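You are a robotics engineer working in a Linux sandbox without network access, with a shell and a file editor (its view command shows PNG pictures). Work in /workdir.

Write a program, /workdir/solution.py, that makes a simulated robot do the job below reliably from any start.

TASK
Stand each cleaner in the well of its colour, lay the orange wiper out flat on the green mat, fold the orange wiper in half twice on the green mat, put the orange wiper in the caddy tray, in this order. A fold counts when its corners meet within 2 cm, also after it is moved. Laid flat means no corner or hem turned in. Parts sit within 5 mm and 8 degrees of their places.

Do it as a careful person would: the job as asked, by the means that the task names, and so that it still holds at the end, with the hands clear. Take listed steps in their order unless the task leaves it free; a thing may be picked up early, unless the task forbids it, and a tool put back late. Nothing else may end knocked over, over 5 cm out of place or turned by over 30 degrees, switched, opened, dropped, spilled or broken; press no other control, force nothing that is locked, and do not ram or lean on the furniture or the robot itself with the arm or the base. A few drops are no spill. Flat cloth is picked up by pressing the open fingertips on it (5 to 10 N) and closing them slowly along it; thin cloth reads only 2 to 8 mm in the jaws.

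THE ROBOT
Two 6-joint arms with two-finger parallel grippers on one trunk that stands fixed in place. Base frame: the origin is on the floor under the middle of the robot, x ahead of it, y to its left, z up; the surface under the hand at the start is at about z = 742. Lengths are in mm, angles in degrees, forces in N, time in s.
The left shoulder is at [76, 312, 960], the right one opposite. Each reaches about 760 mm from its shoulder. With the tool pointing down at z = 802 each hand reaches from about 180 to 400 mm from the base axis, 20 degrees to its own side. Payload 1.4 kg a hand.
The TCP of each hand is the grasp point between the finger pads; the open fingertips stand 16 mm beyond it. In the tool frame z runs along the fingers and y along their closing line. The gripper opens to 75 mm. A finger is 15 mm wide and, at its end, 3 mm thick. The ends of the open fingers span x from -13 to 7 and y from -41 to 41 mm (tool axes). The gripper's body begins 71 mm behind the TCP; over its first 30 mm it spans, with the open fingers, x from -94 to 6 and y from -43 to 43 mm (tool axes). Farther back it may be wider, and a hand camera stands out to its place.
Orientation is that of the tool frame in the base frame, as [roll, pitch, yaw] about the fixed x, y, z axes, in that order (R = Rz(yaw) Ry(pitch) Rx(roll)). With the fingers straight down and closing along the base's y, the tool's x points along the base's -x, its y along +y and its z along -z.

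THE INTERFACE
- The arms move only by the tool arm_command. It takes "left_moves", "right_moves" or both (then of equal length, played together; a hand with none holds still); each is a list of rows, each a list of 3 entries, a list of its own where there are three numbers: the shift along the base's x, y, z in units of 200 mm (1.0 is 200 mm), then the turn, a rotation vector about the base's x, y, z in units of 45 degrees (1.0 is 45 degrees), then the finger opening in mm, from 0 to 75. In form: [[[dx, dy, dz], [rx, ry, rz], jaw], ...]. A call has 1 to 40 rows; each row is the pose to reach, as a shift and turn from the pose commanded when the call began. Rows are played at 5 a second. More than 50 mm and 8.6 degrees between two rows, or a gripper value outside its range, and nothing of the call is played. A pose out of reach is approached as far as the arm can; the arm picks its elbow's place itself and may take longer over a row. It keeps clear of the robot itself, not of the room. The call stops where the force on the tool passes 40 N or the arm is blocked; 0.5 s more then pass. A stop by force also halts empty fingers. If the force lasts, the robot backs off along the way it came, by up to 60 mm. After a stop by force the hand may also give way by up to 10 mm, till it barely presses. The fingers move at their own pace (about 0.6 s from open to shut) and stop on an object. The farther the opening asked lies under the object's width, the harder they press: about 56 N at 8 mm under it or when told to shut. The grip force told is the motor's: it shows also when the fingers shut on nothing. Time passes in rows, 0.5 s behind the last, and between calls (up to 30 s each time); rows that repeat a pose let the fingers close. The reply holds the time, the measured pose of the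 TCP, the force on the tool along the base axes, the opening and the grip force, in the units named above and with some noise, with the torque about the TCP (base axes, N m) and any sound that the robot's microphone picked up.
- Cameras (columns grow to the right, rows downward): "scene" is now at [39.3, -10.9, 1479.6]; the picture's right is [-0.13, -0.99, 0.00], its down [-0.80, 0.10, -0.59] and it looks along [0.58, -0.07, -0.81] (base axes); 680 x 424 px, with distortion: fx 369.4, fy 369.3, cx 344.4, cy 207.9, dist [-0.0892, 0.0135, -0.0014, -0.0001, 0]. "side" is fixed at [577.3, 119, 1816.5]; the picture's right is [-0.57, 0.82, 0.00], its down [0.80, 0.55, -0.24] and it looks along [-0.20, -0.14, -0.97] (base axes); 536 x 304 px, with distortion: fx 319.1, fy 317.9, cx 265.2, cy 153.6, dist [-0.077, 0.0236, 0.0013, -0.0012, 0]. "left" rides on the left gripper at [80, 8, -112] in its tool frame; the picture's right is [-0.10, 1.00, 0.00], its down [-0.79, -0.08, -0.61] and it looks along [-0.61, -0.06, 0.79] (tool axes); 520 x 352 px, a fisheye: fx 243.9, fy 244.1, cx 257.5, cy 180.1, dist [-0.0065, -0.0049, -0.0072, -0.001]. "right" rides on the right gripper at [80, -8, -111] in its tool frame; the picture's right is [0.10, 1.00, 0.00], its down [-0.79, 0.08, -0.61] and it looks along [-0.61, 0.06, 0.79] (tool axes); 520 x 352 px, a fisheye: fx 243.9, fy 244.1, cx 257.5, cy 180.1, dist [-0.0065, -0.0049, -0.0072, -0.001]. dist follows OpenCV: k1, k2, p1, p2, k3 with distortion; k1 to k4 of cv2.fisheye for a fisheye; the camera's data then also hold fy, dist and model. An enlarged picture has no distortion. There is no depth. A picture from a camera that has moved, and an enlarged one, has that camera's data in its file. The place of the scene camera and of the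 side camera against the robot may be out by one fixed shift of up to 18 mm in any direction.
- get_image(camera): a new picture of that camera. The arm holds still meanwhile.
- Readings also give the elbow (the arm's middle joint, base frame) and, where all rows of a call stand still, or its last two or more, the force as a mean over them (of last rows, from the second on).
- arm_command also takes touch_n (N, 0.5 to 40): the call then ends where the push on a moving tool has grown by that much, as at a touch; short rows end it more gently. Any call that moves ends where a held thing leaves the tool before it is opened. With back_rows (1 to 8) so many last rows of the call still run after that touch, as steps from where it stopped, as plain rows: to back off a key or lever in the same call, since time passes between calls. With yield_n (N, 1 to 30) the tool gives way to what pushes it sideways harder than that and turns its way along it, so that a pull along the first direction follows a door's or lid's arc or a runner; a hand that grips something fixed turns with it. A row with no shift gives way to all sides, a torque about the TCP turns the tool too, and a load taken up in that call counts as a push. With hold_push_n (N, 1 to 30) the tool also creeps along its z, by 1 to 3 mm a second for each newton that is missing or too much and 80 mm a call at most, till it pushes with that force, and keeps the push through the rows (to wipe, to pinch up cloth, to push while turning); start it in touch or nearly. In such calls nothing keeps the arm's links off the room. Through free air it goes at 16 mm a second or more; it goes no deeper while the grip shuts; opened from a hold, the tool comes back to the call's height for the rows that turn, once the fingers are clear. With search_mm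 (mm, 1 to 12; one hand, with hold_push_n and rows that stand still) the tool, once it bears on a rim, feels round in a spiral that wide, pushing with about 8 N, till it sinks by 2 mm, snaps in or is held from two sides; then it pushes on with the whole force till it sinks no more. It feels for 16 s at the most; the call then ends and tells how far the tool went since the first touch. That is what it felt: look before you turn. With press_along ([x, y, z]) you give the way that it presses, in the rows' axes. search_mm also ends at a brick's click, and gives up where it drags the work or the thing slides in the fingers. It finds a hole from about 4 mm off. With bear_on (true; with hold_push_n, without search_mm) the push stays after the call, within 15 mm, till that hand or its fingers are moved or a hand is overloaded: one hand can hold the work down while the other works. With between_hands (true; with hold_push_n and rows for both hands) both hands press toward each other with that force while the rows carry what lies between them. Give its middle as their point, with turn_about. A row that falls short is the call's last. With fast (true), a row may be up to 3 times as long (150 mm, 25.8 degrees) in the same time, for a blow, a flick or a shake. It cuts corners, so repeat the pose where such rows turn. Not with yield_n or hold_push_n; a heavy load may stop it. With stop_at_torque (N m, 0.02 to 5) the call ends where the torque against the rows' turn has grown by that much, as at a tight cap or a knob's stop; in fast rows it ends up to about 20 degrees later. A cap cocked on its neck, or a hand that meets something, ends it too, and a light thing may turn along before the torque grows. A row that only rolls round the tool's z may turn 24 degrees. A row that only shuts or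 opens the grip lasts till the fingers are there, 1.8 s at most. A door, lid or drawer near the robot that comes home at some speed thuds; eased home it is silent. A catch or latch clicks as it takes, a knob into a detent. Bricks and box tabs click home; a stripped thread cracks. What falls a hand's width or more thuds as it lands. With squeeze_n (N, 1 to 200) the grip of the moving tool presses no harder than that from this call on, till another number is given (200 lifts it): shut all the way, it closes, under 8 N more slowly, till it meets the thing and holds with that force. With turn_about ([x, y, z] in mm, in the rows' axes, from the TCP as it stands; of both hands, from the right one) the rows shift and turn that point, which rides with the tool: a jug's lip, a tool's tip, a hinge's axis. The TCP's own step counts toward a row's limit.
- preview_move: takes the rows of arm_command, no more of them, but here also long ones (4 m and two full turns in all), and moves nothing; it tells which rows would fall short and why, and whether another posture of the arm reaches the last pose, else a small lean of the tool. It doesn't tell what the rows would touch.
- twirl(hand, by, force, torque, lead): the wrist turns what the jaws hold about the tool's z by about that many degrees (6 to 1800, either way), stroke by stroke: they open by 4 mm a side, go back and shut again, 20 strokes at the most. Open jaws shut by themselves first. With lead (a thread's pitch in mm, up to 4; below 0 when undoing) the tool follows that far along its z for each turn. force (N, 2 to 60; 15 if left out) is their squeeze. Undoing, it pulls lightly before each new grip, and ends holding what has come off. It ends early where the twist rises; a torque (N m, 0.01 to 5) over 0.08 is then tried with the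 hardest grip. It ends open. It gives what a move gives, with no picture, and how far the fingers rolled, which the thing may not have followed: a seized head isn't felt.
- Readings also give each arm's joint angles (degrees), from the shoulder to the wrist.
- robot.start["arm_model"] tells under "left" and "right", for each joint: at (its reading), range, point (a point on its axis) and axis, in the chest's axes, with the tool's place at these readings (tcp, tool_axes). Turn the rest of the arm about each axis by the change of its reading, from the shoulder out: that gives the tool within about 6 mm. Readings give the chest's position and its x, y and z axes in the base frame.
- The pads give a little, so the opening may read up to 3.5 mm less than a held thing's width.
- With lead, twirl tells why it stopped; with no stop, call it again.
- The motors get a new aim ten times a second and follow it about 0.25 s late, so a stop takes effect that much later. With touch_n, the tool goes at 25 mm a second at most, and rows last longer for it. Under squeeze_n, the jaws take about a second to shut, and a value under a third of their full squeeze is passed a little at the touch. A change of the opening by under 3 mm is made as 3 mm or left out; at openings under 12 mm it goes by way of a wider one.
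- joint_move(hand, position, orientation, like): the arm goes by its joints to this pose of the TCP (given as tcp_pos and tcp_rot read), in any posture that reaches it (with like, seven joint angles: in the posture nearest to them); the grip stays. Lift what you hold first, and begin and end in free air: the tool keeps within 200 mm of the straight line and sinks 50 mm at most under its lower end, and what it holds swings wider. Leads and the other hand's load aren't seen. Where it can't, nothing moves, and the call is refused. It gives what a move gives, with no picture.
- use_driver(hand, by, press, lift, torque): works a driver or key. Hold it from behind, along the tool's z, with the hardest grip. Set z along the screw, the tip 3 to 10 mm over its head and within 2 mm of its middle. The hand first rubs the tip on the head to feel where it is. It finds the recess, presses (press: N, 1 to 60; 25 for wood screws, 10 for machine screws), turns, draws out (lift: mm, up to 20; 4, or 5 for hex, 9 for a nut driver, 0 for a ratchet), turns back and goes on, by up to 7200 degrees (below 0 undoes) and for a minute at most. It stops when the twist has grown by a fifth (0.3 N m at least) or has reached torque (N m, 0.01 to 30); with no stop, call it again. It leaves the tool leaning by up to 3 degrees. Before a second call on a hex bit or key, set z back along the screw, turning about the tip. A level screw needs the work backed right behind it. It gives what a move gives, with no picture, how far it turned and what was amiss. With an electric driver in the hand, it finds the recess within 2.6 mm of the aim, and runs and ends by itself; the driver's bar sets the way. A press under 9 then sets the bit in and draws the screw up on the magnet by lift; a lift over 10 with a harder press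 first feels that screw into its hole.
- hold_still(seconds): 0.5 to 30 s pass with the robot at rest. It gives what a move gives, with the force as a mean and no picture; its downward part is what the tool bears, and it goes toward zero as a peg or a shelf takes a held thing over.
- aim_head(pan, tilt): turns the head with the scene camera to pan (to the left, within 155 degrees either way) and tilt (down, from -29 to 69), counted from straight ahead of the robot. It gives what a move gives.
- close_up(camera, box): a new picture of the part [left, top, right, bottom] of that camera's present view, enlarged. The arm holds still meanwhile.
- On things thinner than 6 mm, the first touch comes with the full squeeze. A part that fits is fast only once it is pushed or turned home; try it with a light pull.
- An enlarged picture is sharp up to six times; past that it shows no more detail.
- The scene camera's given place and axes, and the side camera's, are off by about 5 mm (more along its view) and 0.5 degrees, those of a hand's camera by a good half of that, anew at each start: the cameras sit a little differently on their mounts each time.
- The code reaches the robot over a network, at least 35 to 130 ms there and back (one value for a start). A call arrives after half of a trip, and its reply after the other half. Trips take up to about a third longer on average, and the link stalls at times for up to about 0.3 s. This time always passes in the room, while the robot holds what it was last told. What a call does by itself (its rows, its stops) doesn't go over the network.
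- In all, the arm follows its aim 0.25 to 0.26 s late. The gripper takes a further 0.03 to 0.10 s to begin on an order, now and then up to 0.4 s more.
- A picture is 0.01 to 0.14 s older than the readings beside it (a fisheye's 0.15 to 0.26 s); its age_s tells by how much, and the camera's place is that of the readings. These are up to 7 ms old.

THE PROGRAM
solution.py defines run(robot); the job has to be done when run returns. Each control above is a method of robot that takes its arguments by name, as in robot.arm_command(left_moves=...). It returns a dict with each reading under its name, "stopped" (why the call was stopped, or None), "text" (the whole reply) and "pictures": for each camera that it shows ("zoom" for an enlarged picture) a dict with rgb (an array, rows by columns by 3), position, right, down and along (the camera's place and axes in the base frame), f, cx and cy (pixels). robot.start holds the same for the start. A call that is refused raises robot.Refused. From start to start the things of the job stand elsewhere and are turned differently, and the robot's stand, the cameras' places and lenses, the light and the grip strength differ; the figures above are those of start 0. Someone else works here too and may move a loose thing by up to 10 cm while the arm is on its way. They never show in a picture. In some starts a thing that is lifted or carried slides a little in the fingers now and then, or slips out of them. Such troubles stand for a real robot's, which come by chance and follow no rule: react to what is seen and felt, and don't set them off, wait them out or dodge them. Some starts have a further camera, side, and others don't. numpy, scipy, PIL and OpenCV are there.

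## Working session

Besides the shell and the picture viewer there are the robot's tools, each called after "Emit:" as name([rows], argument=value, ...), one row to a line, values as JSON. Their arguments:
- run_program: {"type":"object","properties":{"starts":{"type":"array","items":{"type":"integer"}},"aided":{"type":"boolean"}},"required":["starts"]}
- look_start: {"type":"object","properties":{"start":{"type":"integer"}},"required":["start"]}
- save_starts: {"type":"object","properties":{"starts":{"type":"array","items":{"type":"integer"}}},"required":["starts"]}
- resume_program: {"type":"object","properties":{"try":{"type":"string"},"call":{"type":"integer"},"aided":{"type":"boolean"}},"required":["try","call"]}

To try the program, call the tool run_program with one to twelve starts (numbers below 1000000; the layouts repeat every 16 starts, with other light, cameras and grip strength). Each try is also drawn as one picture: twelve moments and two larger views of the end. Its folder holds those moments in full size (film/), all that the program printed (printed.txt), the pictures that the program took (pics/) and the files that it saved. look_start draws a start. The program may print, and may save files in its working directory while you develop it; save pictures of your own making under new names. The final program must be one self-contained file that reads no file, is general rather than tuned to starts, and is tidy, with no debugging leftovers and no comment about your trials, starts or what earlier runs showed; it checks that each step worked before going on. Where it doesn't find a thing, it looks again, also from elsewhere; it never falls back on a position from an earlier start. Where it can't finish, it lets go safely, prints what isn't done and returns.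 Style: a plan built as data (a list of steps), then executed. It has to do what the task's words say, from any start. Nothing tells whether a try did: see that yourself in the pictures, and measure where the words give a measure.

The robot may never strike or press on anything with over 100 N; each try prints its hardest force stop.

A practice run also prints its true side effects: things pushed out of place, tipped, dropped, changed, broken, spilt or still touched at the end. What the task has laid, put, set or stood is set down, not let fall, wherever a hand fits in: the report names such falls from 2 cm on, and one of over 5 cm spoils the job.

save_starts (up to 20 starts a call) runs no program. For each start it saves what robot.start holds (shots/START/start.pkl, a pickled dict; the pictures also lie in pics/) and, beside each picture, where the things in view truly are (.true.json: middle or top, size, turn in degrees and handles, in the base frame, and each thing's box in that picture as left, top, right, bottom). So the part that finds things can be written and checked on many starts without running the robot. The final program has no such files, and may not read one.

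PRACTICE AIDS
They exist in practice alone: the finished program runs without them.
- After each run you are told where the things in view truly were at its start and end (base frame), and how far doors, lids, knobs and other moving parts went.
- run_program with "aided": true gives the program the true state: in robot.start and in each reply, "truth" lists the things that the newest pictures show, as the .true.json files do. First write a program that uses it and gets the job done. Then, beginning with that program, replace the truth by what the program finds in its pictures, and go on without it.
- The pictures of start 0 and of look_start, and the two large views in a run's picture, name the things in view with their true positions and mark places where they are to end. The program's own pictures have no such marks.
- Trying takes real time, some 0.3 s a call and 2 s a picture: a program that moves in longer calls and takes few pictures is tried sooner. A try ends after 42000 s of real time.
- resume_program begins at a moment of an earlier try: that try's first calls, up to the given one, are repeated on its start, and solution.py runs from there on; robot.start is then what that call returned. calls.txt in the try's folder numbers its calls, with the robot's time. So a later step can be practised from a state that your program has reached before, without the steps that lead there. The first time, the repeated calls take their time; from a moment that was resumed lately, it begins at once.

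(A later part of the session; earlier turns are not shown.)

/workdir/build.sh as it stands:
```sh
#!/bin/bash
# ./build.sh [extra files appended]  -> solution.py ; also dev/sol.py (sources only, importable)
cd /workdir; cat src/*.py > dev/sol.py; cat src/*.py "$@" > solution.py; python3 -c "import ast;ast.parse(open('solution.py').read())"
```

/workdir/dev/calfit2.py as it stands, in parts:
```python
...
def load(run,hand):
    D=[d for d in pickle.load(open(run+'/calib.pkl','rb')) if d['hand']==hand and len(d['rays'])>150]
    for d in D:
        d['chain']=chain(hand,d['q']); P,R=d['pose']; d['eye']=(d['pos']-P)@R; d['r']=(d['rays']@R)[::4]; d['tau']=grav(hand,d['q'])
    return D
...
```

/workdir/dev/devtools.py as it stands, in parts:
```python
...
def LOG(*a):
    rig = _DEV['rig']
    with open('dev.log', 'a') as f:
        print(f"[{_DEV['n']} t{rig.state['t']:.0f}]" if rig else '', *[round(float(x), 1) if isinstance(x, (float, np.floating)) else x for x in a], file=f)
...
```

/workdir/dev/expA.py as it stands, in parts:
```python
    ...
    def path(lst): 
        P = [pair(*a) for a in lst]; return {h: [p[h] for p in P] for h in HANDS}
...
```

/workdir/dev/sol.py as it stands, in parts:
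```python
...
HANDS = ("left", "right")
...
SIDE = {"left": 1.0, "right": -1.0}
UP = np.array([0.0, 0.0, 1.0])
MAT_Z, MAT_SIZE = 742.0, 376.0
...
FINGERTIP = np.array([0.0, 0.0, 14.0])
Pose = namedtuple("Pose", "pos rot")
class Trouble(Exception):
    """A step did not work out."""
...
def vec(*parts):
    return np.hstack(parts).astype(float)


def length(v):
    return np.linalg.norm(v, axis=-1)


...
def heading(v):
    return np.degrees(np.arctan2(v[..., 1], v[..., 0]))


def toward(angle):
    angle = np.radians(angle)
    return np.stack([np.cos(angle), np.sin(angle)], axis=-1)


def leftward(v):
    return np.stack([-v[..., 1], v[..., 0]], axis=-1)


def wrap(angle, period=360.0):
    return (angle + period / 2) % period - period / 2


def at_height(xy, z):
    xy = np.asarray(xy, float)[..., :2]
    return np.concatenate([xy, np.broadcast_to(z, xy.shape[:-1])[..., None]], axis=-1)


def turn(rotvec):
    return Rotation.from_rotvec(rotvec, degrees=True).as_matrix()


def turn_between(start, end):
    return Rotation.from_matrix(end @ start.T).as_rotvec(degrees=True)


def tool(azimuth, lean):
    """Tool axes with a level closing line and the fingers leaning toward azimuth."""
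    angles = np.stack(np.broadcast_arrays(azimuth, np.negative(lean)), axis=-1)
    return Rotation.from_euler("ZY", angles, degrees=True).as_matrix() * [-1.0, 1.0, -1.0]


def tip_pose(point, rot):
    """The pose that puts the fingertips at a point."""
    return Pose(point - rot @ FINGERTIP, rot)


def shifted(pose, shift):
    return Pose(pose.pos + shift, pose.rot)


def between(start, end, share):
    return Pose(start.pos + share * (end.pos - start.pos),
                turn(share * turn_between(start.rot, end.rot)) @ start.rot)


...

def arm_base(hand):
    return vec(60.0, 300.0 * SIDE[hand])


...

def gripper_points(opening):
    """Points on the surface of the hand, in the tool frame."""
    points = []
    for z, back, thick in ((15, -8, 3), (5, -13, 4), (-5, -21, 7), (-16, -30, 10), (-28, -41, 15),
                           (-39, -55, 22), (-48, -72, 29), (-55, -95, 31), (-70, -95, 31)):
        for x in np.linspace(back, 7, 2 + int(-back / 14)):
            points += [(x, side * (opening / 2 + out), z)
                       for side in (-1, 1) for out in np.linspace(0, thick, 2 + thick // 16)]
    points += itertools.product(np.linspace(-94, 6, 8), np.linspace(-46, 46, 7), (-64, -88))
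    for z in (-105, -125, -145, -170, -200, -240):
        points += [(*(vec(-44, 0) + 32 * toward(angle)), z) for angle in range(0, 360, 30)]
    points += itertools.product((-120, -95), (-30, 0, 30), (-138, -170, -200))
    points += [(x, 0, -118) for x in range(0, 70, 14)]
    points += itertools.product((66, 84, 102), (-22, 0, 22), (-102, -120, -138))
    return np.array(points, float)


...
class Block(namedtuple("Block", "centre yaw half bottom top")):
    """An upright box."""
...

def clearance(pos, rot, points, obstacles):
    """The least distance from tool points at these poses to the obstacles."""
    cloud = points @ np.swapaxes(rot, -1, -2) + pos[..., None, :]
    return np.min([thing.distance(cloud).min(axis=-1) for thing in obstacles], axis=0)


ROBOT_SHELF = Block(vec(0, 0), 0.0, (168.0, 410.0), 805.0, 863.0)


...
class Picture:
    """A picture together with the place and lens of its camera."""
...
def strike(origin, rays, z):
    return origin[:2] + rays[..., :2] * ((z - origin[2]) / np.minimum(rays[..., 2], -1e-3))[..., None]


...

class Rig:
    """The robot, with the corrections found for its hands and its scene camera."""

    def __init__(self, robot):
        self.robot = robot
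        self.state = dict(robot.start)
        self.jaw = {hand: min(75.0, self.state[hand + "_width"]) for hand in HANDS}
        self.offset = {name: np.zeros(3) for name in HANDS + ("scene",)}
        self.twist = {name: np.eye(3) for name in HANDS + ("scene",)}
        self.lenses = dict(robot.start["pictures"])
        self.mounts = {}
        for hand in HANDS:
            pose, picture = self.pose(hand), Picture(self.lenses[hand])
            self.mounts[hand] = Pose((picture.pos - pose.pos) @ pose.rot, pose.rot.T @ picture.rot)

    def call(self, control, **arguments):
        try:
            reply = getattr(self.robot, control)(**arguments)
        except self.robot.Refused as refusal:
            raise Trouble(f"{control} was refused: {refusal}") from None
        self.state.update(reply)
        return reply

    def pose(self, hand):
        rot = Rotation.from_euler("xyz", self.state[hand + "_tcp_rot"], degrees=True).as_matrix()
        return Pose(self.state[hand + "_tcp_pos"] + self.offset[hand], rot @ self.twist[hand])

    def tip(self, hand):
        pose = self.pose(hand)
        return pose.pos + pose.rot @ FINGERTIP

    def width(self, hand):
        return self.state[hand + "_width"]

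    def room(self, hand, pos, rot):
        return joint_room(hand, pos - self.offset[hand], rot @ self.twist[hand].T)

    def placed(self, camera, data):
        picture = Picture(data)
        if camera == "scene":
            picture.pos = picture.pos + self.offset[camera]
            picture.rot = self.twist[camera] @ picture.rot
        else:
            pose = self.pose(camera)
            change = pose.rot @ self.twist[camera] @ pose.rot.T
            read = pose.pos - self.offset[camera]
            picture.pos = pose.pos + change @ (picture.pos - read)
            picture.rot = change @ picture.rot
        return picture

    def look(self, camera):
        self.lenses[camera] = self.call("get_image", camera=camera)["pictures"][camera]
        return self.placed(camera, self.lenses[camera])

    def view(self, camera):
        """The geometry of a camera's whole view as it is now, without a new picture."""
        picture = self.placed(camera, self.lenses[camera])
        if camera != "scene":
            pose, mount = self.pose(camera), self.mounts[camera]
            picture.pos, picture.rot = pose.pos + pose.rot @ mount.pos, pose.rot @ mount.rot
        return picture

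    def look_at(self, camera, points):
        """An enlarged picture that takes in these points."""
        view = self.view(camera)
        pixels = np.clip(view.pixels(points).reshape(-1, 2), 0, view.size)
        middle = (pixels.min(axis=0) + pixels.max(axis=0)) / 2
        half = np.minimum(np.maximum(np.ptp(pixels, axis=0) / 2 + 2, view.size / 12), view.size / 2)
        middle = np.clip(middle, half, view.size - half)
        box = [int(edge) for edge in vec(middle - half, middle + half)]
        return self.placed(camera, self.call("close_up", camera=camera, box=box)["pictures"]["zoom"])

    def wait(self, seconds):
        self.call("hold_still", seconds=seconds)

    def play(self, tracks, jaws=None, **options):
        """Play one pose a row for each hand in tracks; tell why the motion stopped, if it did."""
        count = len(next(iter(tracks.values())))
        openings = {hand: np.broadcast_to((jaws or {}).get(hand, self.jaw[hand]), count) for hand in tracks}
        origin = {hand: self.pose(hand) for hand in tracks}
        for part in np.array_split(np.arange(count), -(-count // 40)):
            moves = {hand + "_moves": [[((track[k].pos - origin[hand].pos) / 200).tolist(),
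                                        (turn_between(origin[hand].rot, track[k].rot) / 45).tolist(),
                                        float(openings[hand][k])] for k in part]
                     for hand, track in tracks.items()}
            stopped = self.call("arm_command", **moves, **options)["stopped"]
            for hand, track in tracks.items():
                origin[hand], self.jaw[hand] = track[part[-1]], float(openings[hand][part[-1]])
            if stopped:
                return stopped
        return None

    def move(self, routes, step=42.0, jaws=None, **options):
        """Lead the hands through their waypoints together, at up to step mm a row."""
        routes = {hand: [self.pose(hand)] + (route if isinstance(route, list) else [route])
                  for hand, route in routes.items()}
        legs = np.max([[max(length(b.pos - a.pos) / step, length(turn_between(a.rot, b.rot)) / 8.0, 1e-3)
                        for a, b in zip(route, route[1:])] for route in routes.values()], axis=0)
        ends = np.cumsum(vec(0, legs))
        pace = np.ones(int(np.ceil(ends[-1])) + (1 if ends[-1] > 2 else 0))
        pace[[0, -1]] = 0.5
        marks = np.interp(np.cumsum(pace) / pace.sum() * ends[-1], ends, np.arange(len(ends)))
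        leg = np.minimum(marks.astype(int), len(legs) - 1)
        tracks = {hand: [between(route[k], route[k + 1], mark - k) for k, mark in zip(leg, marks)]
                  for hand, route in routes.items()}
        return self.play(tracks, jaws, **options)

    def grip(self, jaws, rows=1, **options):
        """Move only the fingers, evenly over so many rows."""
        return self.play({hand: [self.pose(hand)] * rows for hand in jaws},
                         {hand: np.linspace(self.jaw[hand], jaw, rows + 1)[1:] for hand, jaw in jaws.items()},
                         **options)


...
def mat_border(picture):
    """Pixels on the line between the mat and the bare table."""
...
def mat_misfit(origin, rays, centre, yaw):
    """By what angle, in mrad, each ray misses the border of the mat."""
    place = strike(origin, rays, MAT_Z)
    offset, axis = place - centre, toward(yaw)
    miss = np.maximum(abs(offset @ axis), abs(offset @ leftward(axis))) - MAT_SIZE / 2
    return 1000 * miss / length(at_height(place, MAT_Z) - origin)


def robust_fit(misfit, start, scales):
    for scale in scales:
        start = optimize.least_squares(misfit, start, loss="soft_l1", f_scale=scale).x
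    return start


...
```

View /workdir/v/m.png

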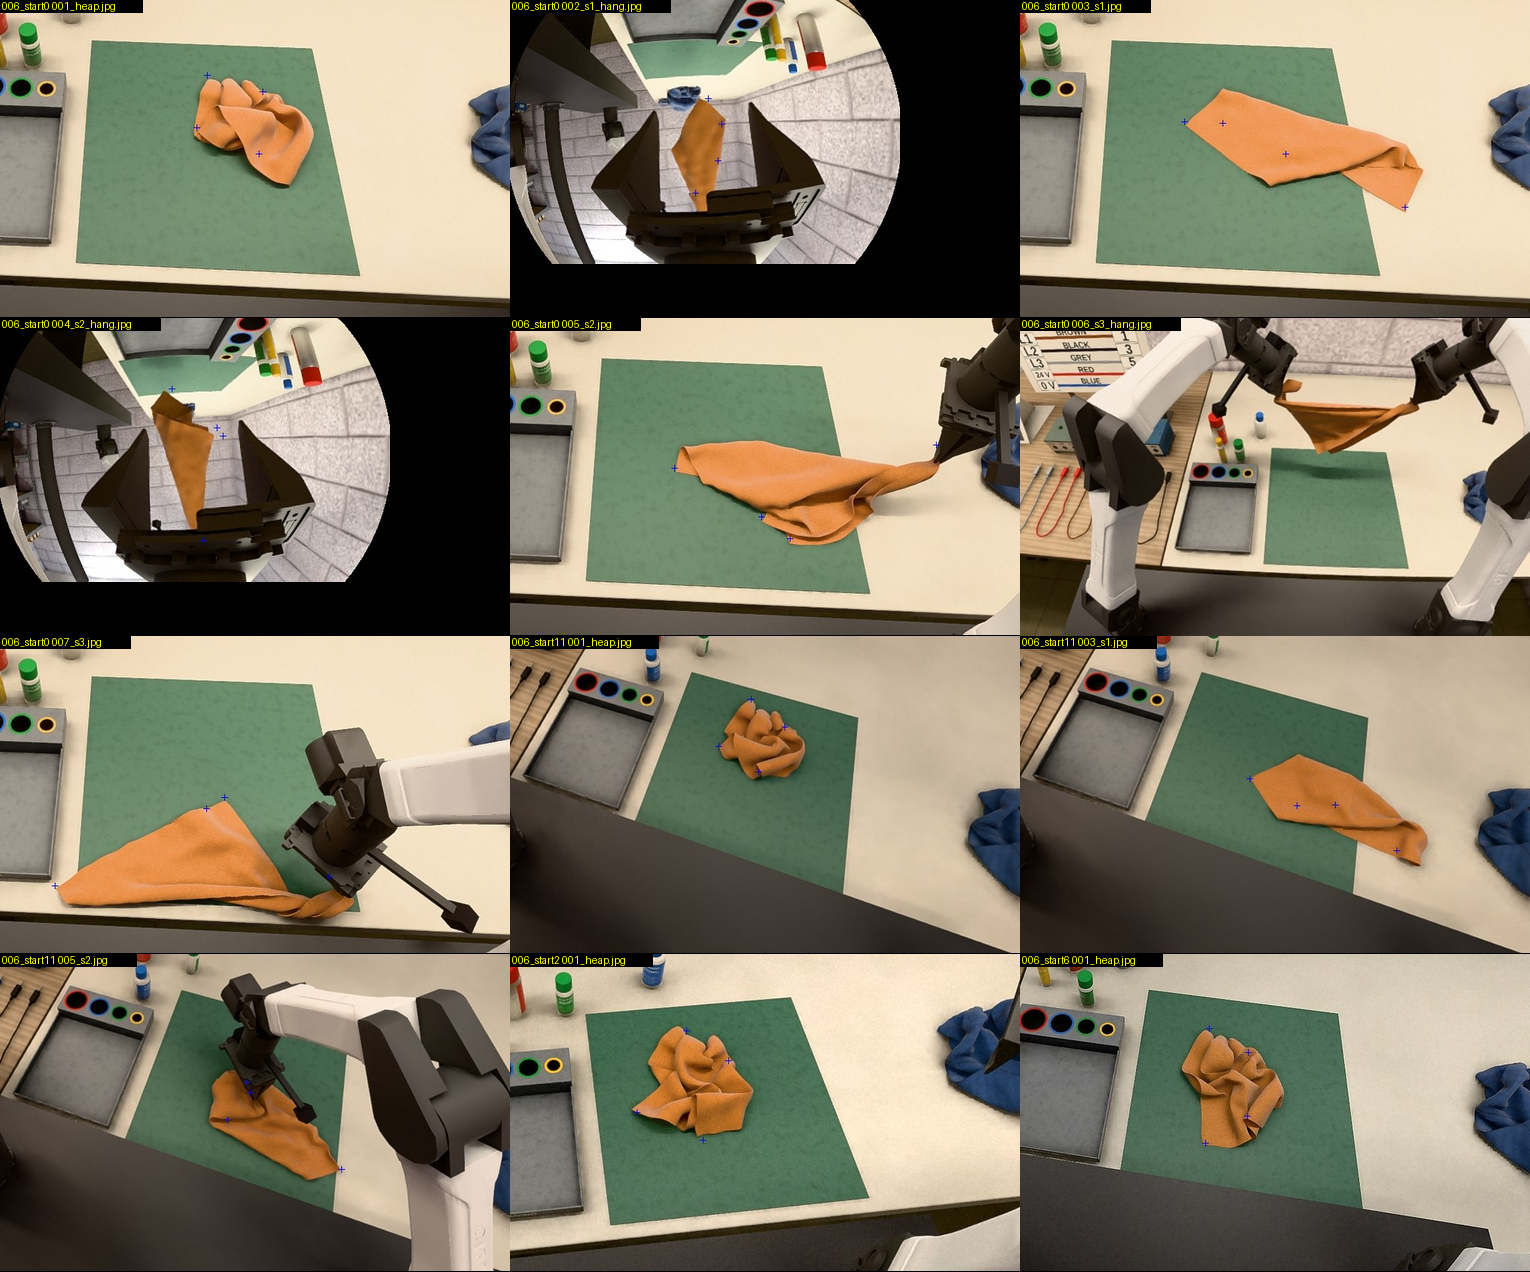

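```bash
cd /workdir && cat > dev/calfit4.py <<'EOF'
import sys; sys.path.insert(0,'/workdir/dev')
from calfit2 import *
sets=pickle.load(open('/tmp/sets.pkl','rb')); rng=np.random.default_rng(0)
own=['dq','shift','tilt','mrot','mpos']; sd=vec(.5,.6,.6,1.5,1.5,3,[5]*3,.3,.3,[.3]*3,[2.5]*3); mean=np.zeros(17); mean[9:11]=.2,-.6
SAG=vec(0,.065,.1,.25,.7,0)
def solve(D,w):
    A=np.vstack([d['info'][1]@np.hstack([d['cols'][0][k] for k in own]) for d in D]); b=np.hstack([d['info'][1]@(d['info'][0]-d['cols'][1]['sag']@SAG) for d in D])
    return np.linalg.lstsq(np.vstack([A,np.diag(w/sd)]),vec(b,w*mean/sd),rcond=None)[0]
def tipJ(d):
    axes,pts,tcp,R=d['chain']; C=vec(tcp[:2],760); k=np.pi/180; drop=C-tcp
    J=np.zeros((3,17)); J[:,:6]=np.array([np.cross(a,C-(p+(drop if i>2 else 0)))*k for i,(a,p) in enumerate(zip(axes,pts))]).T; J[:,6:9]=np.eye(3); J[:,9:11]=np.array([np.cross(a,C-pts[0])*k for a in np.eye(3)[:2]]).T
    return J
for w in (2,5):
 for n in (3,4,6,8,11):
    E=[]
    for D in sets:
        full=solve(D,w)
        for _ in range(20):
            x=solve([D[i] for i in rng.choice(len(D),n,replace=False)],w); E+=[tipJ(d)@(x-full) for d in D]
    print(w,n,np.std(E,axis=0))
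for D in sets: print(solve(D,5).round(1))
EOF
python3 dev/calfit4.py; python3 - <<'EOF'
import json,glob
for s in range(16):
    T={t['name']:t for t in json.load(open(f'/workdir/shots/{s}/pics/000_scene.true.json'))['things']} if False else None
    j=json.load(open(glob.glob(f'/workdir/shots/{s}/pics/*scene.true.json')[0])); L=j if isinstance(j,list) else list(j.values())[0] if not 'things' in j else j['things']
    T={t['name']:t for t in L}
    print(s,T['green mat']['top'][:2],[ [int(v) for v in T[n]['centre'][:2]] if n in T else None for n in ('contact cleaner can','alcohol bottle','swab tube','grease pen')])
print(json.dumps(L)[:3000])
EOF
```

```text
2 3 [1.58 1.76 2.08]
2 4 [1.43 1.41 2.13]
2 6 [1.13 1.18 1.74]
2 8 [0.97 0.87 1.33]
2 11 [0.79 0.73 1.08]
5 3 [1.62 1.42 1.79]
5 4 [1.2  1.31 1.63]
5 6 [1.03 1.07 1.31]
5 8 [0.85 0.75 1.06]
5 11 [0.58 0.63 0.83]
[ 0.3 -0.4 -0.2 -0.9 -1.7 -1.7 -0.9  0.  -2.   0.1 -0.8 -0.2 -0.6  0.  -5.6 -0.7  2.2]
[ 0.4 -0.7  0.4 -1.3 -1.8  0.5 -1.9  3.8 -0.2  0.  -0.5 -0.3 -0.2  0.  -3.6 -0.4 -0.3]
[-0.3 -1.2 -0.1 -2.   1.7 -3.7 -8.1 -8.8 -3.5  0.1 -0.5 -0.2  0.   0.  -3.7 -0.4  3.1]
[ 0.6 -0.8  0.6  0.  -1.7 -2.8  4.4 -0.4 -1.2  0.1 -0.3 -0.2  0.1 -0.   2.3  1.8 -4.3]
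[-0.  -0.7  0.5 -0.3 -0.  -4.4  2.6 -3.7 -1.2  0.2 -0.8 -0.1  0.2 -0.  -2.7  2.5  1.9]
[-0.4 -0.7  0.   0.4  0.6 -5.1  2.7 -1.5 -3.   0.  -0.5 -0.3 -0.2  0.1  0.2 -0.5 -1.5]
[ 0.2 -0.3  0.4 -1.4 -1.2  1.3 -2.6  1.4 -2.   0.3 -1.1 -0.3 -0.3 -0.  -1.4  0.5  3.8]
[ 0.3 -0.2  0.9  0.8 -1.5  1.1  8.9  4.5 -2.1  0.2 -1.  -0.2 -0.2  0.  -5.1  0.  -2.5]
0 [410.0, -145.0] [[615, 213], [652, 84], [548, 140], [538, 192]]
1 [360.0, -245.0] [[619, -45], [634, 82], [627, -135], [486, 128]]
2 [410.0, -245.0] [[621, 71], [662, -186], [610, -21], [540, 108]]
3 [360.0, -195.0] [[503, 42], [603, 73], [517, 159], [502, 112]]
4 [360.0, -195.0] [[597, 49], [563, 124], [652, 206], [546, 229]]
5 [410.0, -145.0] [[640, 18], [683, 240], [545, 165], [657, 171]]
6 [360.0, -145.0] [[587, 210], [613, 108], [500, 161], [533, 257]]
7 [410.0, -145.0] [[645, 67], [666, 193], [633, 260], [547, 226]]
8 [360.0, -95.0] [[688, 130], [607, 212], [502, 162], [617, 310]]
9 [410.0, -195.0] [[624, 85], [555, 56], [574, 169], [667, 160]]
10 [360.0, -195.0] [[686, -32], [717, 133], [542, 122], [527, 226]]
11 [360.0, -45.0] [[611, 264], [505, 226], [613, 140], [596, 347]]
12 [360.0, -45.0] [[498, 244], [670, 160], [612, 35], [600, 335]]
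13 [360.0, -195.0] [[674, 68], [613, 153], [512, 53], [504, 214]]
14 [410.0, -95.0] [[682, 131], [740, 215], [551, 196], [540, 322]]
15 [410.0, -145.0] [[671, -37], [626, 198], [544, 136], [565, 223]]
[{"name": "contact cleaner can", "centre": [671.0, -37.0, 802.0], "size": [44.0, 44.0, 125.0], "yaw": -24.0, "tilt": 0, "foot_top_z": [740.0, 865.0], "box": [258, 97, 285, 148]}, {"name": "alcohol bottle", "centre": [626.0, 198.0, 790.0], "size": [38.0, 38.0, 100.0], "yaw": -37.0, "tilt": 0, "foot_top_z": [740.0, 840.0], "box": [158, 147, 188, 184]}, {"name": "swab tube", "centre": [544.0, 136.0, 785.0], "size": [30.0, 30.0, 90.0], "yaw": -111.0, "tilt": 0, "foot_top_z": [740.0, 830.0], "box": [191, 173, 217, 206]}, {"name": "grease pen", "centre": [565.0, 223.0, 795.0], "size": [20.0, 20.0, 110.0], "yaw": -104.0, "tilt": 0, "foot_top_z": [740.0, 850.0], "box": [146, 170, 175, 206]}, {"name": "orange wiper", "centre": [406.0, -109.0, 761.0], "corners": [[340.0, -154.0, 747.0], [386.0, -204.0, 743.0], [489.0, -46.0, 745.0], [375.0, -32.0, 756.0]], "top_z": 800.0, "own_corners": [[489.0, -46.0, 745.0], [456.0, -137.0, 743.0], [335.0, -127.0, 743.0], [428.0, -26.0, 774.0]], "lies_open": 0.23, "box": [291, 193, 380, 254]}, {"name": "green mat", "top": [410.0, -145.0, 742.0], "size": [376.0, 376.0], "yaw": 90.0}, {"name": "caddy tray", "top": [344.0, 180.0, 744.0], "size": [192.0, 192.0], "yaw": 90.0}, {"name": "blue lead", "centre": [344.0, 483.0, 743.0], "corners": [[264.0, 505.0, 742.0], [265.0, 462.0, 742.0], [445.0, 459.0, 746.0], [445.0, 507.0, 746.0]], "top_z": 746.0, "box": [24, 276, 65, 379]}, {"name": "black lead", "centre": [344.0, 381.0, 743.0], "corners": [[261.0, 399.0, 742.0], [273.0, 355.0, 742.0], [445.0, 357.0, 746.0], [445.0, 405.0, 746.0]], "top_z": 746.0, "box":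 [77, 264, 118, 365]}, {"name": "brown lead", "centre": [344.0, 585.0, 743.0], "corners": [[261.0, 603.0, 742.0], [273.0, 559.0, 742.0], [445.0, 561.0, 746.0], [445.0, 609.0, 746.0]], "top_z": 746.0, "box": [-13, 288, 17, 390]}, {"name": "blue plug", "centre": [472.0, 459.0, 746.0], "size": [13.0, 13.0, 58.0], "yaw": -90.0, "tilt": 90, "foot_top_z": [740.0, 753.0], "box": [55, 252, 66, 278]}, {"name": "blue plug", "centre": [472.0, 507.0, 746.0], "size": [13.0, 13.0, 58.0], "yaw": -90.0, "tilt": 90, "foot_top_z": [740.0, 753.0], "box": [33, 257, 43, 283]}, {"name": "black plug", "centre": [472.0, 405.0, 746.0], "size": [13.0, 13.0, 58.0], "yaw": -90.0, "tilt": 90, "foot_top_z": [740.0, 753.0], "box": [82, 246, 91, 272]}, {"name": "brown plug", "centre": [472.0, 561.0, 746.0], "size": [13.0, 13.0, 58.0], "yaw": -90.0, "tilt": 90, "foot_top_z": [740.0, 753.0], "box": [7, 264, 19, 290]}, {"name": "black plug", "centre": [472.0, 357.0, 746.0], "size": [13.0, 13.0, 58.0], "yaw": -90.0, "tilt": 90, "foot_top_z": [740.0, 753.0], "box": [104, 240, 114, 266]}, {"name": "cleaning caddy", "centre": [375.0, 180.0, 759.0], "size": [200.0, 262.0, 38.0], "yaw": -90.0, "tilt": 0, "foot_top_z": [740.0, 778.0], "box": [138, 201, 260, 356]}]
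```

```bash
cd /workdir && python3 - <<'EOF'
s=open('src/10_geometry.py').read()
a=s.index('def arm_base(hand):'); b=s.index('def gripper_points')
new='''class Arm:
    """The joints of one arm, and how far the hand truly lies from its readings."""

    LIMITS = np.array([[-110.0, -60, 26, -88, -70, -118], [110, 118, 170, 88, 70, 118]])
    SAG = vec(0, 0.065, 0.1, 0.25, 0.7, 0)  # degrees for each N m that a joint bears
    # The errors are: six joint zeros, shift and tilt of the base, turn and shift of the camera.
    USUAL_ERRORS = vec(0, -0.6, 0.3, np.zeros(6), 0.1, -0.7, np.zeros(6))
    ERROR_SPREAD = vec(0.5, 0.5, 0.5, 1.3, 1.5, 3, 5, 5, 5, 0.2, 0.3, 0.3, 0.3, 0.3, 2.8, 2.8, 2.8)

    def __init__(self, hand):
        self.base = vec(60, 300 * SIDE[hand], 960)
        self.errors = self.USUAL_ERRORS

    def bearing(self, point):
        return heading(point[..., :2] - self.base[:2])

    def angles(self, pose):
        """Joint angles, from the base to the wrist, for one pose or an array of them."""
        upper_arm, forearm = 264.0, np.hypot(245.0, 60.0)
        wrist = pose.pos - pose.rot @ vec(44.0, 0.0, 166.3) - self.base
        swing = heading(wrist)
        hand = turn(-np.multiply.outer(swing, UP)) @ pose.rot * [-1, 1, -1]
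        pitch = np.arctan2(hand[..., 0, 2], hand[..., 2, 2])
        out = length(wrist[..., :2]) - 20.0 + 74.0 * np.sin(pitch)
        rise = wrist[..., 2] + 74.0 * np.cos(pitch)
        bend = np.arccos(np.clip((out ** 2 + rise ** 2 - upper_arm ** 2 - forearm ** 2)
                                 / (2 * upper_arm * forearm), -1, 1))
        shoulder = np.arctan2(out, rise) - np.arctan2(forearm * np.sin(bend), upper_arm + forearm * np.cos(bend))
        elbow = bend + np.arctan2(60.0, 245.0)
        return np.degrees(np.stack([np.radians(swing), shoulder, elbow, pitch + np.pi - shoulder - elbow,
                                    -np.arcsin(np.clip(hand[..., 1, 2], -1, 1)),
                                    np.arctan2(hand[..., 1, 0], hand[..., 1, 1])], axis=-1))

    def links(self, angles):
        """Axis and place of each joint, and the pose of the tool."""
        axes, places, place, rot = [], [], self.base, np.eye(3)
        chain = ((2, (20, 0, 0)), (1, (0, 0, 264)), (1, (-60, 0, 245)),
                 (1, (0, 0, -74)), (0, (0, 0, 0)), (2, (-44, 0, -166.3)))
        for angle, (axis, link) in zip(angles - [0, 0, 0, 180, 0, 0], chain):
            axes.append(rot[:, axis])
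            places.append(place)
            rot = rot @ turn(angle * np.eye(3)[axis])
            place = place + rot @ link
        return np.array(axes), np.array(places), Pose(place, rot * [-1, 1, -1])

    def slack(self, angles):
        """How far the joints stand from their readings."""
        axes, places, pose = self.links(angles)
        centres = np.vstack([(places[1:4] + places[2:5]) / 2,
                             places[4] + [[0, 0, 30], [15, 0, 90]] @ pose.rot.T])
        moments = np.cross(centres - places[:, None], -0.00981 * UP) * vec(1.2, 1.0, 0.4, 0.4, 0.7)[:, None]
        return self.errors[:6] + self.SAG * np.triu(np.einsum("jmk,jk->jm", moments, axes), -1).sum(axis=1)

    def true(self, read):
        angles, tilt = self.angles(read), turn(vec(self.errors[9:11], 0))
        pose = self.links(angles + self.slack(angles))[2]
        return Pose(self.base + self.errors[6:9] + tilt @ (pose.pos - self.base), tilt @ pose.rot)

    def true_angles(self, pose):
        tilt = turn(vec(self.errors[9:11], 0))
        return self.angles(Pose(self.base + (pose.pos - self.base - self.errors[6:9]) @ tilt, tilt.T @ pose.rot))

    def told(self, pose):
        """What the arm has to read for the hand to be truly at this pose."""
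        angles = self.true_angles(pose)
        return self.links(angles - self.slack(angles))[2]

    def room(self, pose):
        """Degrees left to the nearest joint limit; below 0 if out of reach."""
        angles = self.true_angles(pose) - self.errors[:6]
        return np.minimum(angles - self.LIMITS[0], self.LIMITS[1] - angles).min(axis=-1)

    def camera(self, read, mount):
        """The true pose of a camera that is said to sit at mount in the tool frame."""
        pose = self.true(read)
        return Pose(pose.pos + pose.rot @ (mount.pos + self.errors[14:]),
                    pose.rot @ turn(self.errors[11:14]) @ mount.rot)

    def swing_to(self, start, end, count=8):
        """Poses on the way that turns all joints evenly."""
        first, last = self.angles(start), self.angles(end)
        return [self.links(first + (last - first) * k / count)[2] for k in range(1, count)] + [end]


'''
s=s[:a]+new+s[b:]
s=s.replace('''def turn(rotvec):
    return Rotation.from_rotvec(rotvec, degrees=True).as_matrix()
''','''def turn(rotvec):
    shape = np.shape(rotvec)[:-1] + (3, 3)
    return Rotation.from_rotvec(np.reshape(rotvec, (-1, 3)), degrees=True).as_matrix().reshape(shape)
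''')
s=s.replace('''def shifted(pose, shift):''','''def tip_of(pose):
    return pose.pos + pose.rot @ FINGERTIP


def stacked(poses):
    return Pose(*map(np.array, zip(*poses)))


def shifted(pose, shift):''')
s=s.replace('''def clearance(pos, rot, points, obstacles):
    """The least distance from tool points at these poses to the obstacles."""
    cloud = points @ np.swapaxes(rot, -1, -2) + pos[..., None, :]''','''def clearance(pose, points, obstacles):
    """The least distance from points of the tool to the obstacles, for one pose or an array of them."""
    cloud = points @ np.swapaxes(pose.rot, -1, -2) + pose.pos[..., None, :]''')
s=s.replace('''ROBOT_SHELF = Block(vec(0, 0), 0.0, (168.0, 410.0), 805.0, 863.0)''','''ROBOT_SHELF = Block(vec(0, 0), 0.0, (168.0, 410.0), 805.0, 863.0)
TABLE = Block(vec(0, 0), 0.0, (2000.0, 2000.0), 0.0, MAT_Z)''')
open('src/10_geometry.py','w').write(s)

s=open('src/20_rig.py').read()
a=s.index('class Rig:')
s=s[:a]+'''class Rig:
    """The robot, with the corrections found for its arms and its scene camera."""

    def __init__(self, robot):
        self.robot = robot
        self.state = dict(robot.start)
        self.arms = {hand: Arm(hand) for hand in HANDS}
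        self.jaw = {hand: min(75.0, self.width(hand)) for hand in HANDS}
        self.scene_error = Pose(np.zeros(3), np.eye(3))
        self.lenses = dict(robot.start["pictures"])
        self.mounts = {hand: self.mount(hand, Picture(self.lenses[hand])) for hand in HANDS}

    def call(self, control, **arguments):
        try:
            reply = getattr(self.robot, control)(**arguments)
        except self.robot.Refused as refusal:
            raise Trouble(f"{control} was refused: {refusal}") from None
        self.state.update(reply)
        return reply

    def reading(self, hand):
        return Pose(vec(self.state[hand + "_tcp_pos"]),
                    Rotation.from_euler("xyz", self.state[hand + "_tcp_rot"], degrees=True).as_matrix())

    def pose(self, hand):
        return self.arms[hand].true(self.reading(hand))

    def tip(self, hand):
        return tip_of(self.pose(hand))

    def width(self, hand):
        return self.state[hand + "_width"]

    def mount(self, hand, picture):
        read = self.reading(hand)
        return Pose((picture.pos - read.pos) @ read.rot, read.rot.T @ picture.rot)

    def placed(self, camera, data):
        picture = Picture(data)
        if camera == "scene":
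            picture.pos, picture.rot = picture.pos + self.scene_error.pos, self.scene_error.rot @ picture.rot
        else:
            picture.pos, picture.rot = self.arms[camera].camera(self.reading(camera), self.mount(camera, picture))
        return picture

    def look(self, camera):
        self.lenses[camera] = self.call("get_image", camera=camera)["pictures"][camera]
        return self.placed(camera, self.lenses[camera])

    def view(self, camera):
        """The geometry of a camera's whole view as it is now, without a new picture."""
        picture = self.placed(camera, self.lenses[camera])
        if camera != "scene":
            picture.pos, picture.rot = self.arms[camera].camera(self.reading(camera), self.mounts[camera])
        return picture

    def look_at(self, camera, points):
        """An enlarged picture that takes in these points."""
        view = self.view(camera)
        pixels = np.clip(view.pixels(points).reshape(-1, 2), 0, view.size)
        middle = (pixels.min(axis=0) + pixels.max(axis=0)) / 2
        half = np.minimum(np.maximum(np.ptp(pixels, axis=0) / 2 + 2, view.size / 12), view.size / 2)
        middle = np.clip(middle, half, view.size - half)
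        box = [int(edge) for edge in vec(middle - half, middle + half)]
        return self.placed(camera, self.call("close_up", camera=camera, box=box)["pictures"]["zoom"])

    def wait(self, seconds):
        self.call("hold_still", seconds=seconds)

    def play(self, tracks, jaws=None, **options):
        """Play one pose a row for each hand in tracks; tell why the motion stopped, if it did."""
        count = len(next(iter(tracks.values())))
        openings = {hand: np.broadcast_to((jaws or {}).get(hand, self.jaw[hand]), count) for hand in tracks}
        told = {hand: [self.arms[hand].told(pose) for pose in [self.pose(hand)] + track]
                for hand, track in tracks.items()}
        for part in np.array_split(np.arange(count), -(-count // 40)):
            moves = {hand + "_moves": [[((poses[k + 1].pos - poses[part[0]].pos) / 200).tolist(),
                                        (turn_between(poses[part[0]].rot, poses[k + 1].rot) / 45).tolist(),
                                        float(openings[hand][k])] for k in part]
                     for hand, poses in told.items()}
            stopped = self.call("arm_command", **moves, **options)["stopped"]
            self.jaw.update({hand: float(openings[hand][part[-1]]) for hand in tracks})
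            if stopped:
                return stopped
            for hand, track in tracks.items():
                if "hold_push_n" not in options and length(self.pose(hand).pos - track[part[-1]].pos) > 28:
                    return f"the {hand} hand fell short"
        return None

    def try_move(self, routes, step=44.0, jaws=None, **options):
        """Lead the hands through their waypoints together, at up to step mm a row; tell why they stopped early."""
        routes = {hand: [self.pose(hand)] + (route if isinstance(route, list) else [route])
                  for hand, route in routes.items()}
        legs = np.max([[max(length(b.pos - a.pos) / step, length(turn_between(a.rot, b.rot)) / 7.8, 1e-3)
                        for a, b in zip(route, route[1:])] for route in routes.values()], axis=0)
        ends = np.cumsum(vec(0, legs))
        pace = np.ones(int(np.ceil(ends[-1])) + (1 if ends[-1] > 2 else 0))
        pace[[0, -1]] = 0.5 if ends[-1] > 2 else 1.0
        marks = np.interp(np.cumsum(pace) / pace.sum() * ends[-1], ends, np.arange(len(ends)))
        leg = np.minimum(marks.astype(int), len(legs) - 1)
        tracks = {hand: [between(route[k], route[k + 1], mark - k) for k, mark in zip(leg, marks)]
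                  for hand, route in routes.items()}
        return self.play(tracks, jaws, **options)

    def move(self, routes, step=44.0, jaws=None, **options):
        stopped = self.try_move(routes, step, jaws, **options)
        if stopped:
            raise Trouble(f"a move ended early: {stopped}")

    def settle(self, poses, within=1.5):
        """Correct the hands till they rest at these poses."""
        for _ in range(4):
            if max(length(tip_of(pose) - self.tip(hand)) for hand, pose in poses.items()) < within:
                return
            self.move(poses, step=15)

    def grip(self, jaws, rows=1, **options):
        """Move only the fingers, evenly over so many rows."""
        return self.play({hand: [self.pose(hand)] * rows for hand in jaws},
                         {hand: np.linspace(self.jaw[hand], jaw, rows + 1)[1:] for hand, jaw in jaws.items()},
                         **options)
'''
open('src/20_rig.py','w').write(s)
EOF
cat > src/40_bench.py <<'EOF'


# ---------------------------------------------------------------- the bench

class Bench:
    """What is known about the things on the table, and safe ways among them."""

    def __init__(self, rig):
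        self.rig = rig
        self.mat, self.mat_yaw = None, 0.0
        self.things = {"shelf": ROBOT_SHELF}

    def on_mat(self, ahead, left):
        axis = toward(self.mat_yaw)
        return self.mat + np.multiply.outer(ahead, axis) + np.multiply.outer(left, leftward(axis))

    def obstacles(self, but=()):
        return [thing for name, thing in self.things.items() if name not in but]

    def aloft(self, hand, tip, rot, room=9.0):
        """A pose with the fingertips at a point, leant along the arm as little as reach and the room allow."""
        arm = self.rig.arms[hand]
        leans = np.arange(-40, 86, 2.0)
        rots = turn(np.multiply.outer(leans, at_height(toward(arm.bearing(tip) - 90), 0))) @ rot
        poses = tip_pose(tip, rots)
        cost = abs(leans) + 30 * np.maximum(room - arm.room(poses), 0)
        if tip[2] < 930:
            cost += 10 * np.maximum(14 - clearance(poses, gripper_points(10), self.obstacles()), 0)
        return tip_pose(tip, rots[np.argmin(cost)])

    def route(self, hand, goal, load=(), but=()):
        """Waypoints that lead up, across and down to the goal, clear of everything."""
        arm, now = self.rig.arms[hand], self.rig.pose(hand)
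        body = np.vstack([gripper_points(60), *load])
        best = None
        for height in (830, 880, 930, 980, 1030):
            ends = [self.aloft(hand, at_height(tip_of(pose), height), pose.rot, 4) if tip_of(pose)[2] < height
                    else pose for pose in (now, goal)]
            across = arm.swing_to(*ends, count=12)
            free = min(clearance(stacked(across[:-1]), body, self.obstacles(but)).min(),
                       clearance(stacked(across[:-1]), body, [TABLE]).min() - 45)
            if best is None or free > best[0] + 2:
                best = free, [ends[0]] + across + [goal]
            if free > 25:
                break
        return best[1]

    def travel(self, goals, jaws=None):
        self.rig.move({hand: self.route(hand, goal) for hand, goal in goals.items()}, jaws=jaws)

    def park(self, *hands):
        """Raise the hands and draw them aside, out of the scene camera's way."""
        self.travel({hand: Pose(vec(300, 490 * SIDE[hand], 960), tool(0, 0)) for hand in hands})

    def find_mat(self):
        """Turn the head to the mat, find its place and level the scene camera on it."""
        rig = self.rig
        picture = Picture(rig.lenses["scene"])
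        for pan in (None, 0, -35, 35):
            if pan is not None:
                rig.call("aim_head", pan=pan, tilt=58)
                picture = rig.look("scene")
            border = mat_border(picture)
            if len(border) > 100:
                break
        else:
            raise Trouble("the green mat is not to be seen")
        rough = np.median(picture.places(border, MAT_Z), axis=0)
        rig.call("aim_head", pan=float(heading(rough + [100, 100])), tilt=58)
        picture = rig.look("scene")
        rays = picture.rays(mat_border(picture))
        centre, _, yaw = cv2.minAreaRect(np.float32(strike(picture.pos, rays, MAT_Z)))

        def misfit(x):
            miss = mat_misfit(picture.pos + UP * x[3], rays @ turn(vec(x[4:], 0)).T, x[:2], x[2])
            return vec(miss, x[3] / 30, x[4:] * 3)

        x = robust_fit(misfit, vec(centre, wrap(yaw, 90), 0, 0, 0), (10, 1))
        if np.median(abs(misfit(x))) > 1.5:
            raise Trouble("the green mat does not have the outline it should")
        self.mat, self.mat_yaw = x[:2], x[2]
        rig.scene_error = Pose(UP * x[3], turn(vec(x[4:], 0)))

    def true_arm(self, hand):
        """Find how far a hand lies from its readings, by its camera's views of the mat."""
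        rig, arm, views = self.rig, self.rig.arms[hand], []
        for swerve, lean, height in ((55, 25, 930), (35, -5, 990), (0, 35, 905), (-10, 0, 930),
                                     (-35, 25, 990), (-60, 0, 950)):
            azimuth = arm.bearing(self.mat) + swerve * SIDE[hand]
            back = min((height - 640) * np.tan(np.radians(lean + 24)) - 90, 160)
            spot = self.mat - back * toward(azimuth)
            spot[0] = np.clip(spot[0], 270, 450)
            self.travel({hand: self.aloft(hand, at_height(spot, height), tool(azimuth, lean))}, {hand: 0})
            picture = Picture(rig.call("get_image", camera=hand)["pictures"][hand])
            border = mat_border(picture)[::3]
            if len(border) > 40:
                views.append((rig.reading(hand), rig.mount(hand, picture), picture.rays(border) @ picture.rot))
        self.park(hand)
        if len(views) < 3:
            raise Trouble(f"the {hand} hand's camera does not show the mat")

        def misses(scaled):
            arm.errors = Arm.USUAL_ERRORS + scaled * Arm.ERROR_SPREAD
            cameras = [(arm.camera(read, mount), rays) for read, mount, rays in views]
            return vec(*[mat_misfit(eye.pos, rays @ eye.rot.T, self.mat, self.mat_yaw) for eye, rays in cameras])

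        scaled = robust_fit(lambda x: vec(misses(x) / 12, x), np.zeros(len(Arm.ERROR_SPREAD)), (4, 0.4))
        LOG(hand, len(views), 'errors', Arm.USUAL_ERRORS + scaled * Arm.ERROR_SPREAD, np.median(abs(misses(scaled))))
        if np.median(abs(misses(scaled))) > 4:
            raise Trouble(f"the {hand} hand's pictures do not agree with its readings")
EOF
./build.sh dev/devtools.py; python3 - <<'EOF'
import sys; sys.path.insert(0,'/workdir/dev')
from sol import *
import pickle, calfit2_old
EOF
python3 - <<'EOF'
import sys,time; sys.path.insert(0,'/workdir/dev')
from sol import *
import pickle
np.set_printoptions(precision=2,suppress=True,linewidth=200)
D=pickle.load(open('/workdir/runs/007_start0/calib.pkl','rb'))
for d in D[::9]:
    arm=Arm(d['hand']); P=Pose(*d['pose']); q=arm.angles(P); back=arm.links(q)[2]
    t=arm.true(P); r=arm.told(t)
    print(q,np.delete(d['q'],2),length(back.pos-P.pos).round(3),abs(back.rot-P.rot).max().round(5),'true',t.pos-P.pos,'round',r.pos-P.pos,arm.slack(q))
t=time.time(); [arm.told(P) for _ in range(100)]; print(time.time()-t)
EOF
```

```text
[-50.8   10.62 113.19  18.79   0.37   1.27] [ 50.8  10.6 113.1  18.9  90.3   1.3] 0.0 0.0 true [-2.81  4.24 -2.04] round [-0.03  0.04 -0.07] [ 0.   -0.14  0.86  0.23 -0.    0.  ]
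[-59.75  10.14  96.61  44.03   9.52  16.64] [59.8 10.2 96.6 44.  99.6 16.7] 0.0 0.0 true [-2.56  3.76 -2.35] round [-0.02  0.03 -0.04] [ 0.   -0.14  0.87  0.18 -0.06  0.  ]
[-50.02   2.31 116.58  28.32  -4.01  -5.27] [ 50.    2.3 116.6  28.3  86.   -5.3] 0.0 0.0 true [-2.85  4.01 -1.78] round [-0.03  0.03 -0.06] [ 0.   -0.21  0.86  0.21  0.02  0.  ]
[ -2.38   0.99 118.36  50.39  23.58  66.26] [ -2.4   1.  118.4  50.4  66.4 -66.3] 0.0 0.0 true [-3.84 -0.16  0.99] round [-0.04 -0.   -0.04] [ 0.   -0.26  0.8   0.06 -0.14  0.  ]
[ 50.85 -21.72 129.38  52.65 -23.37 -48.63] [ 50.9 -21.8 129.4  52.7 113.4  48.7] 0.0 0.0 true [-2.83 -2.93 -0.77] round [-0.02 -0.02 -0.03] [ 0.   -0.44  0.84  0.12  0.15  0.  ]
0.026274442672729492Traceback (most recent call last):
  File "<stdin>", line 3, in <module>
ModuleNotFoundError: No module named 'calfit2_old'
```

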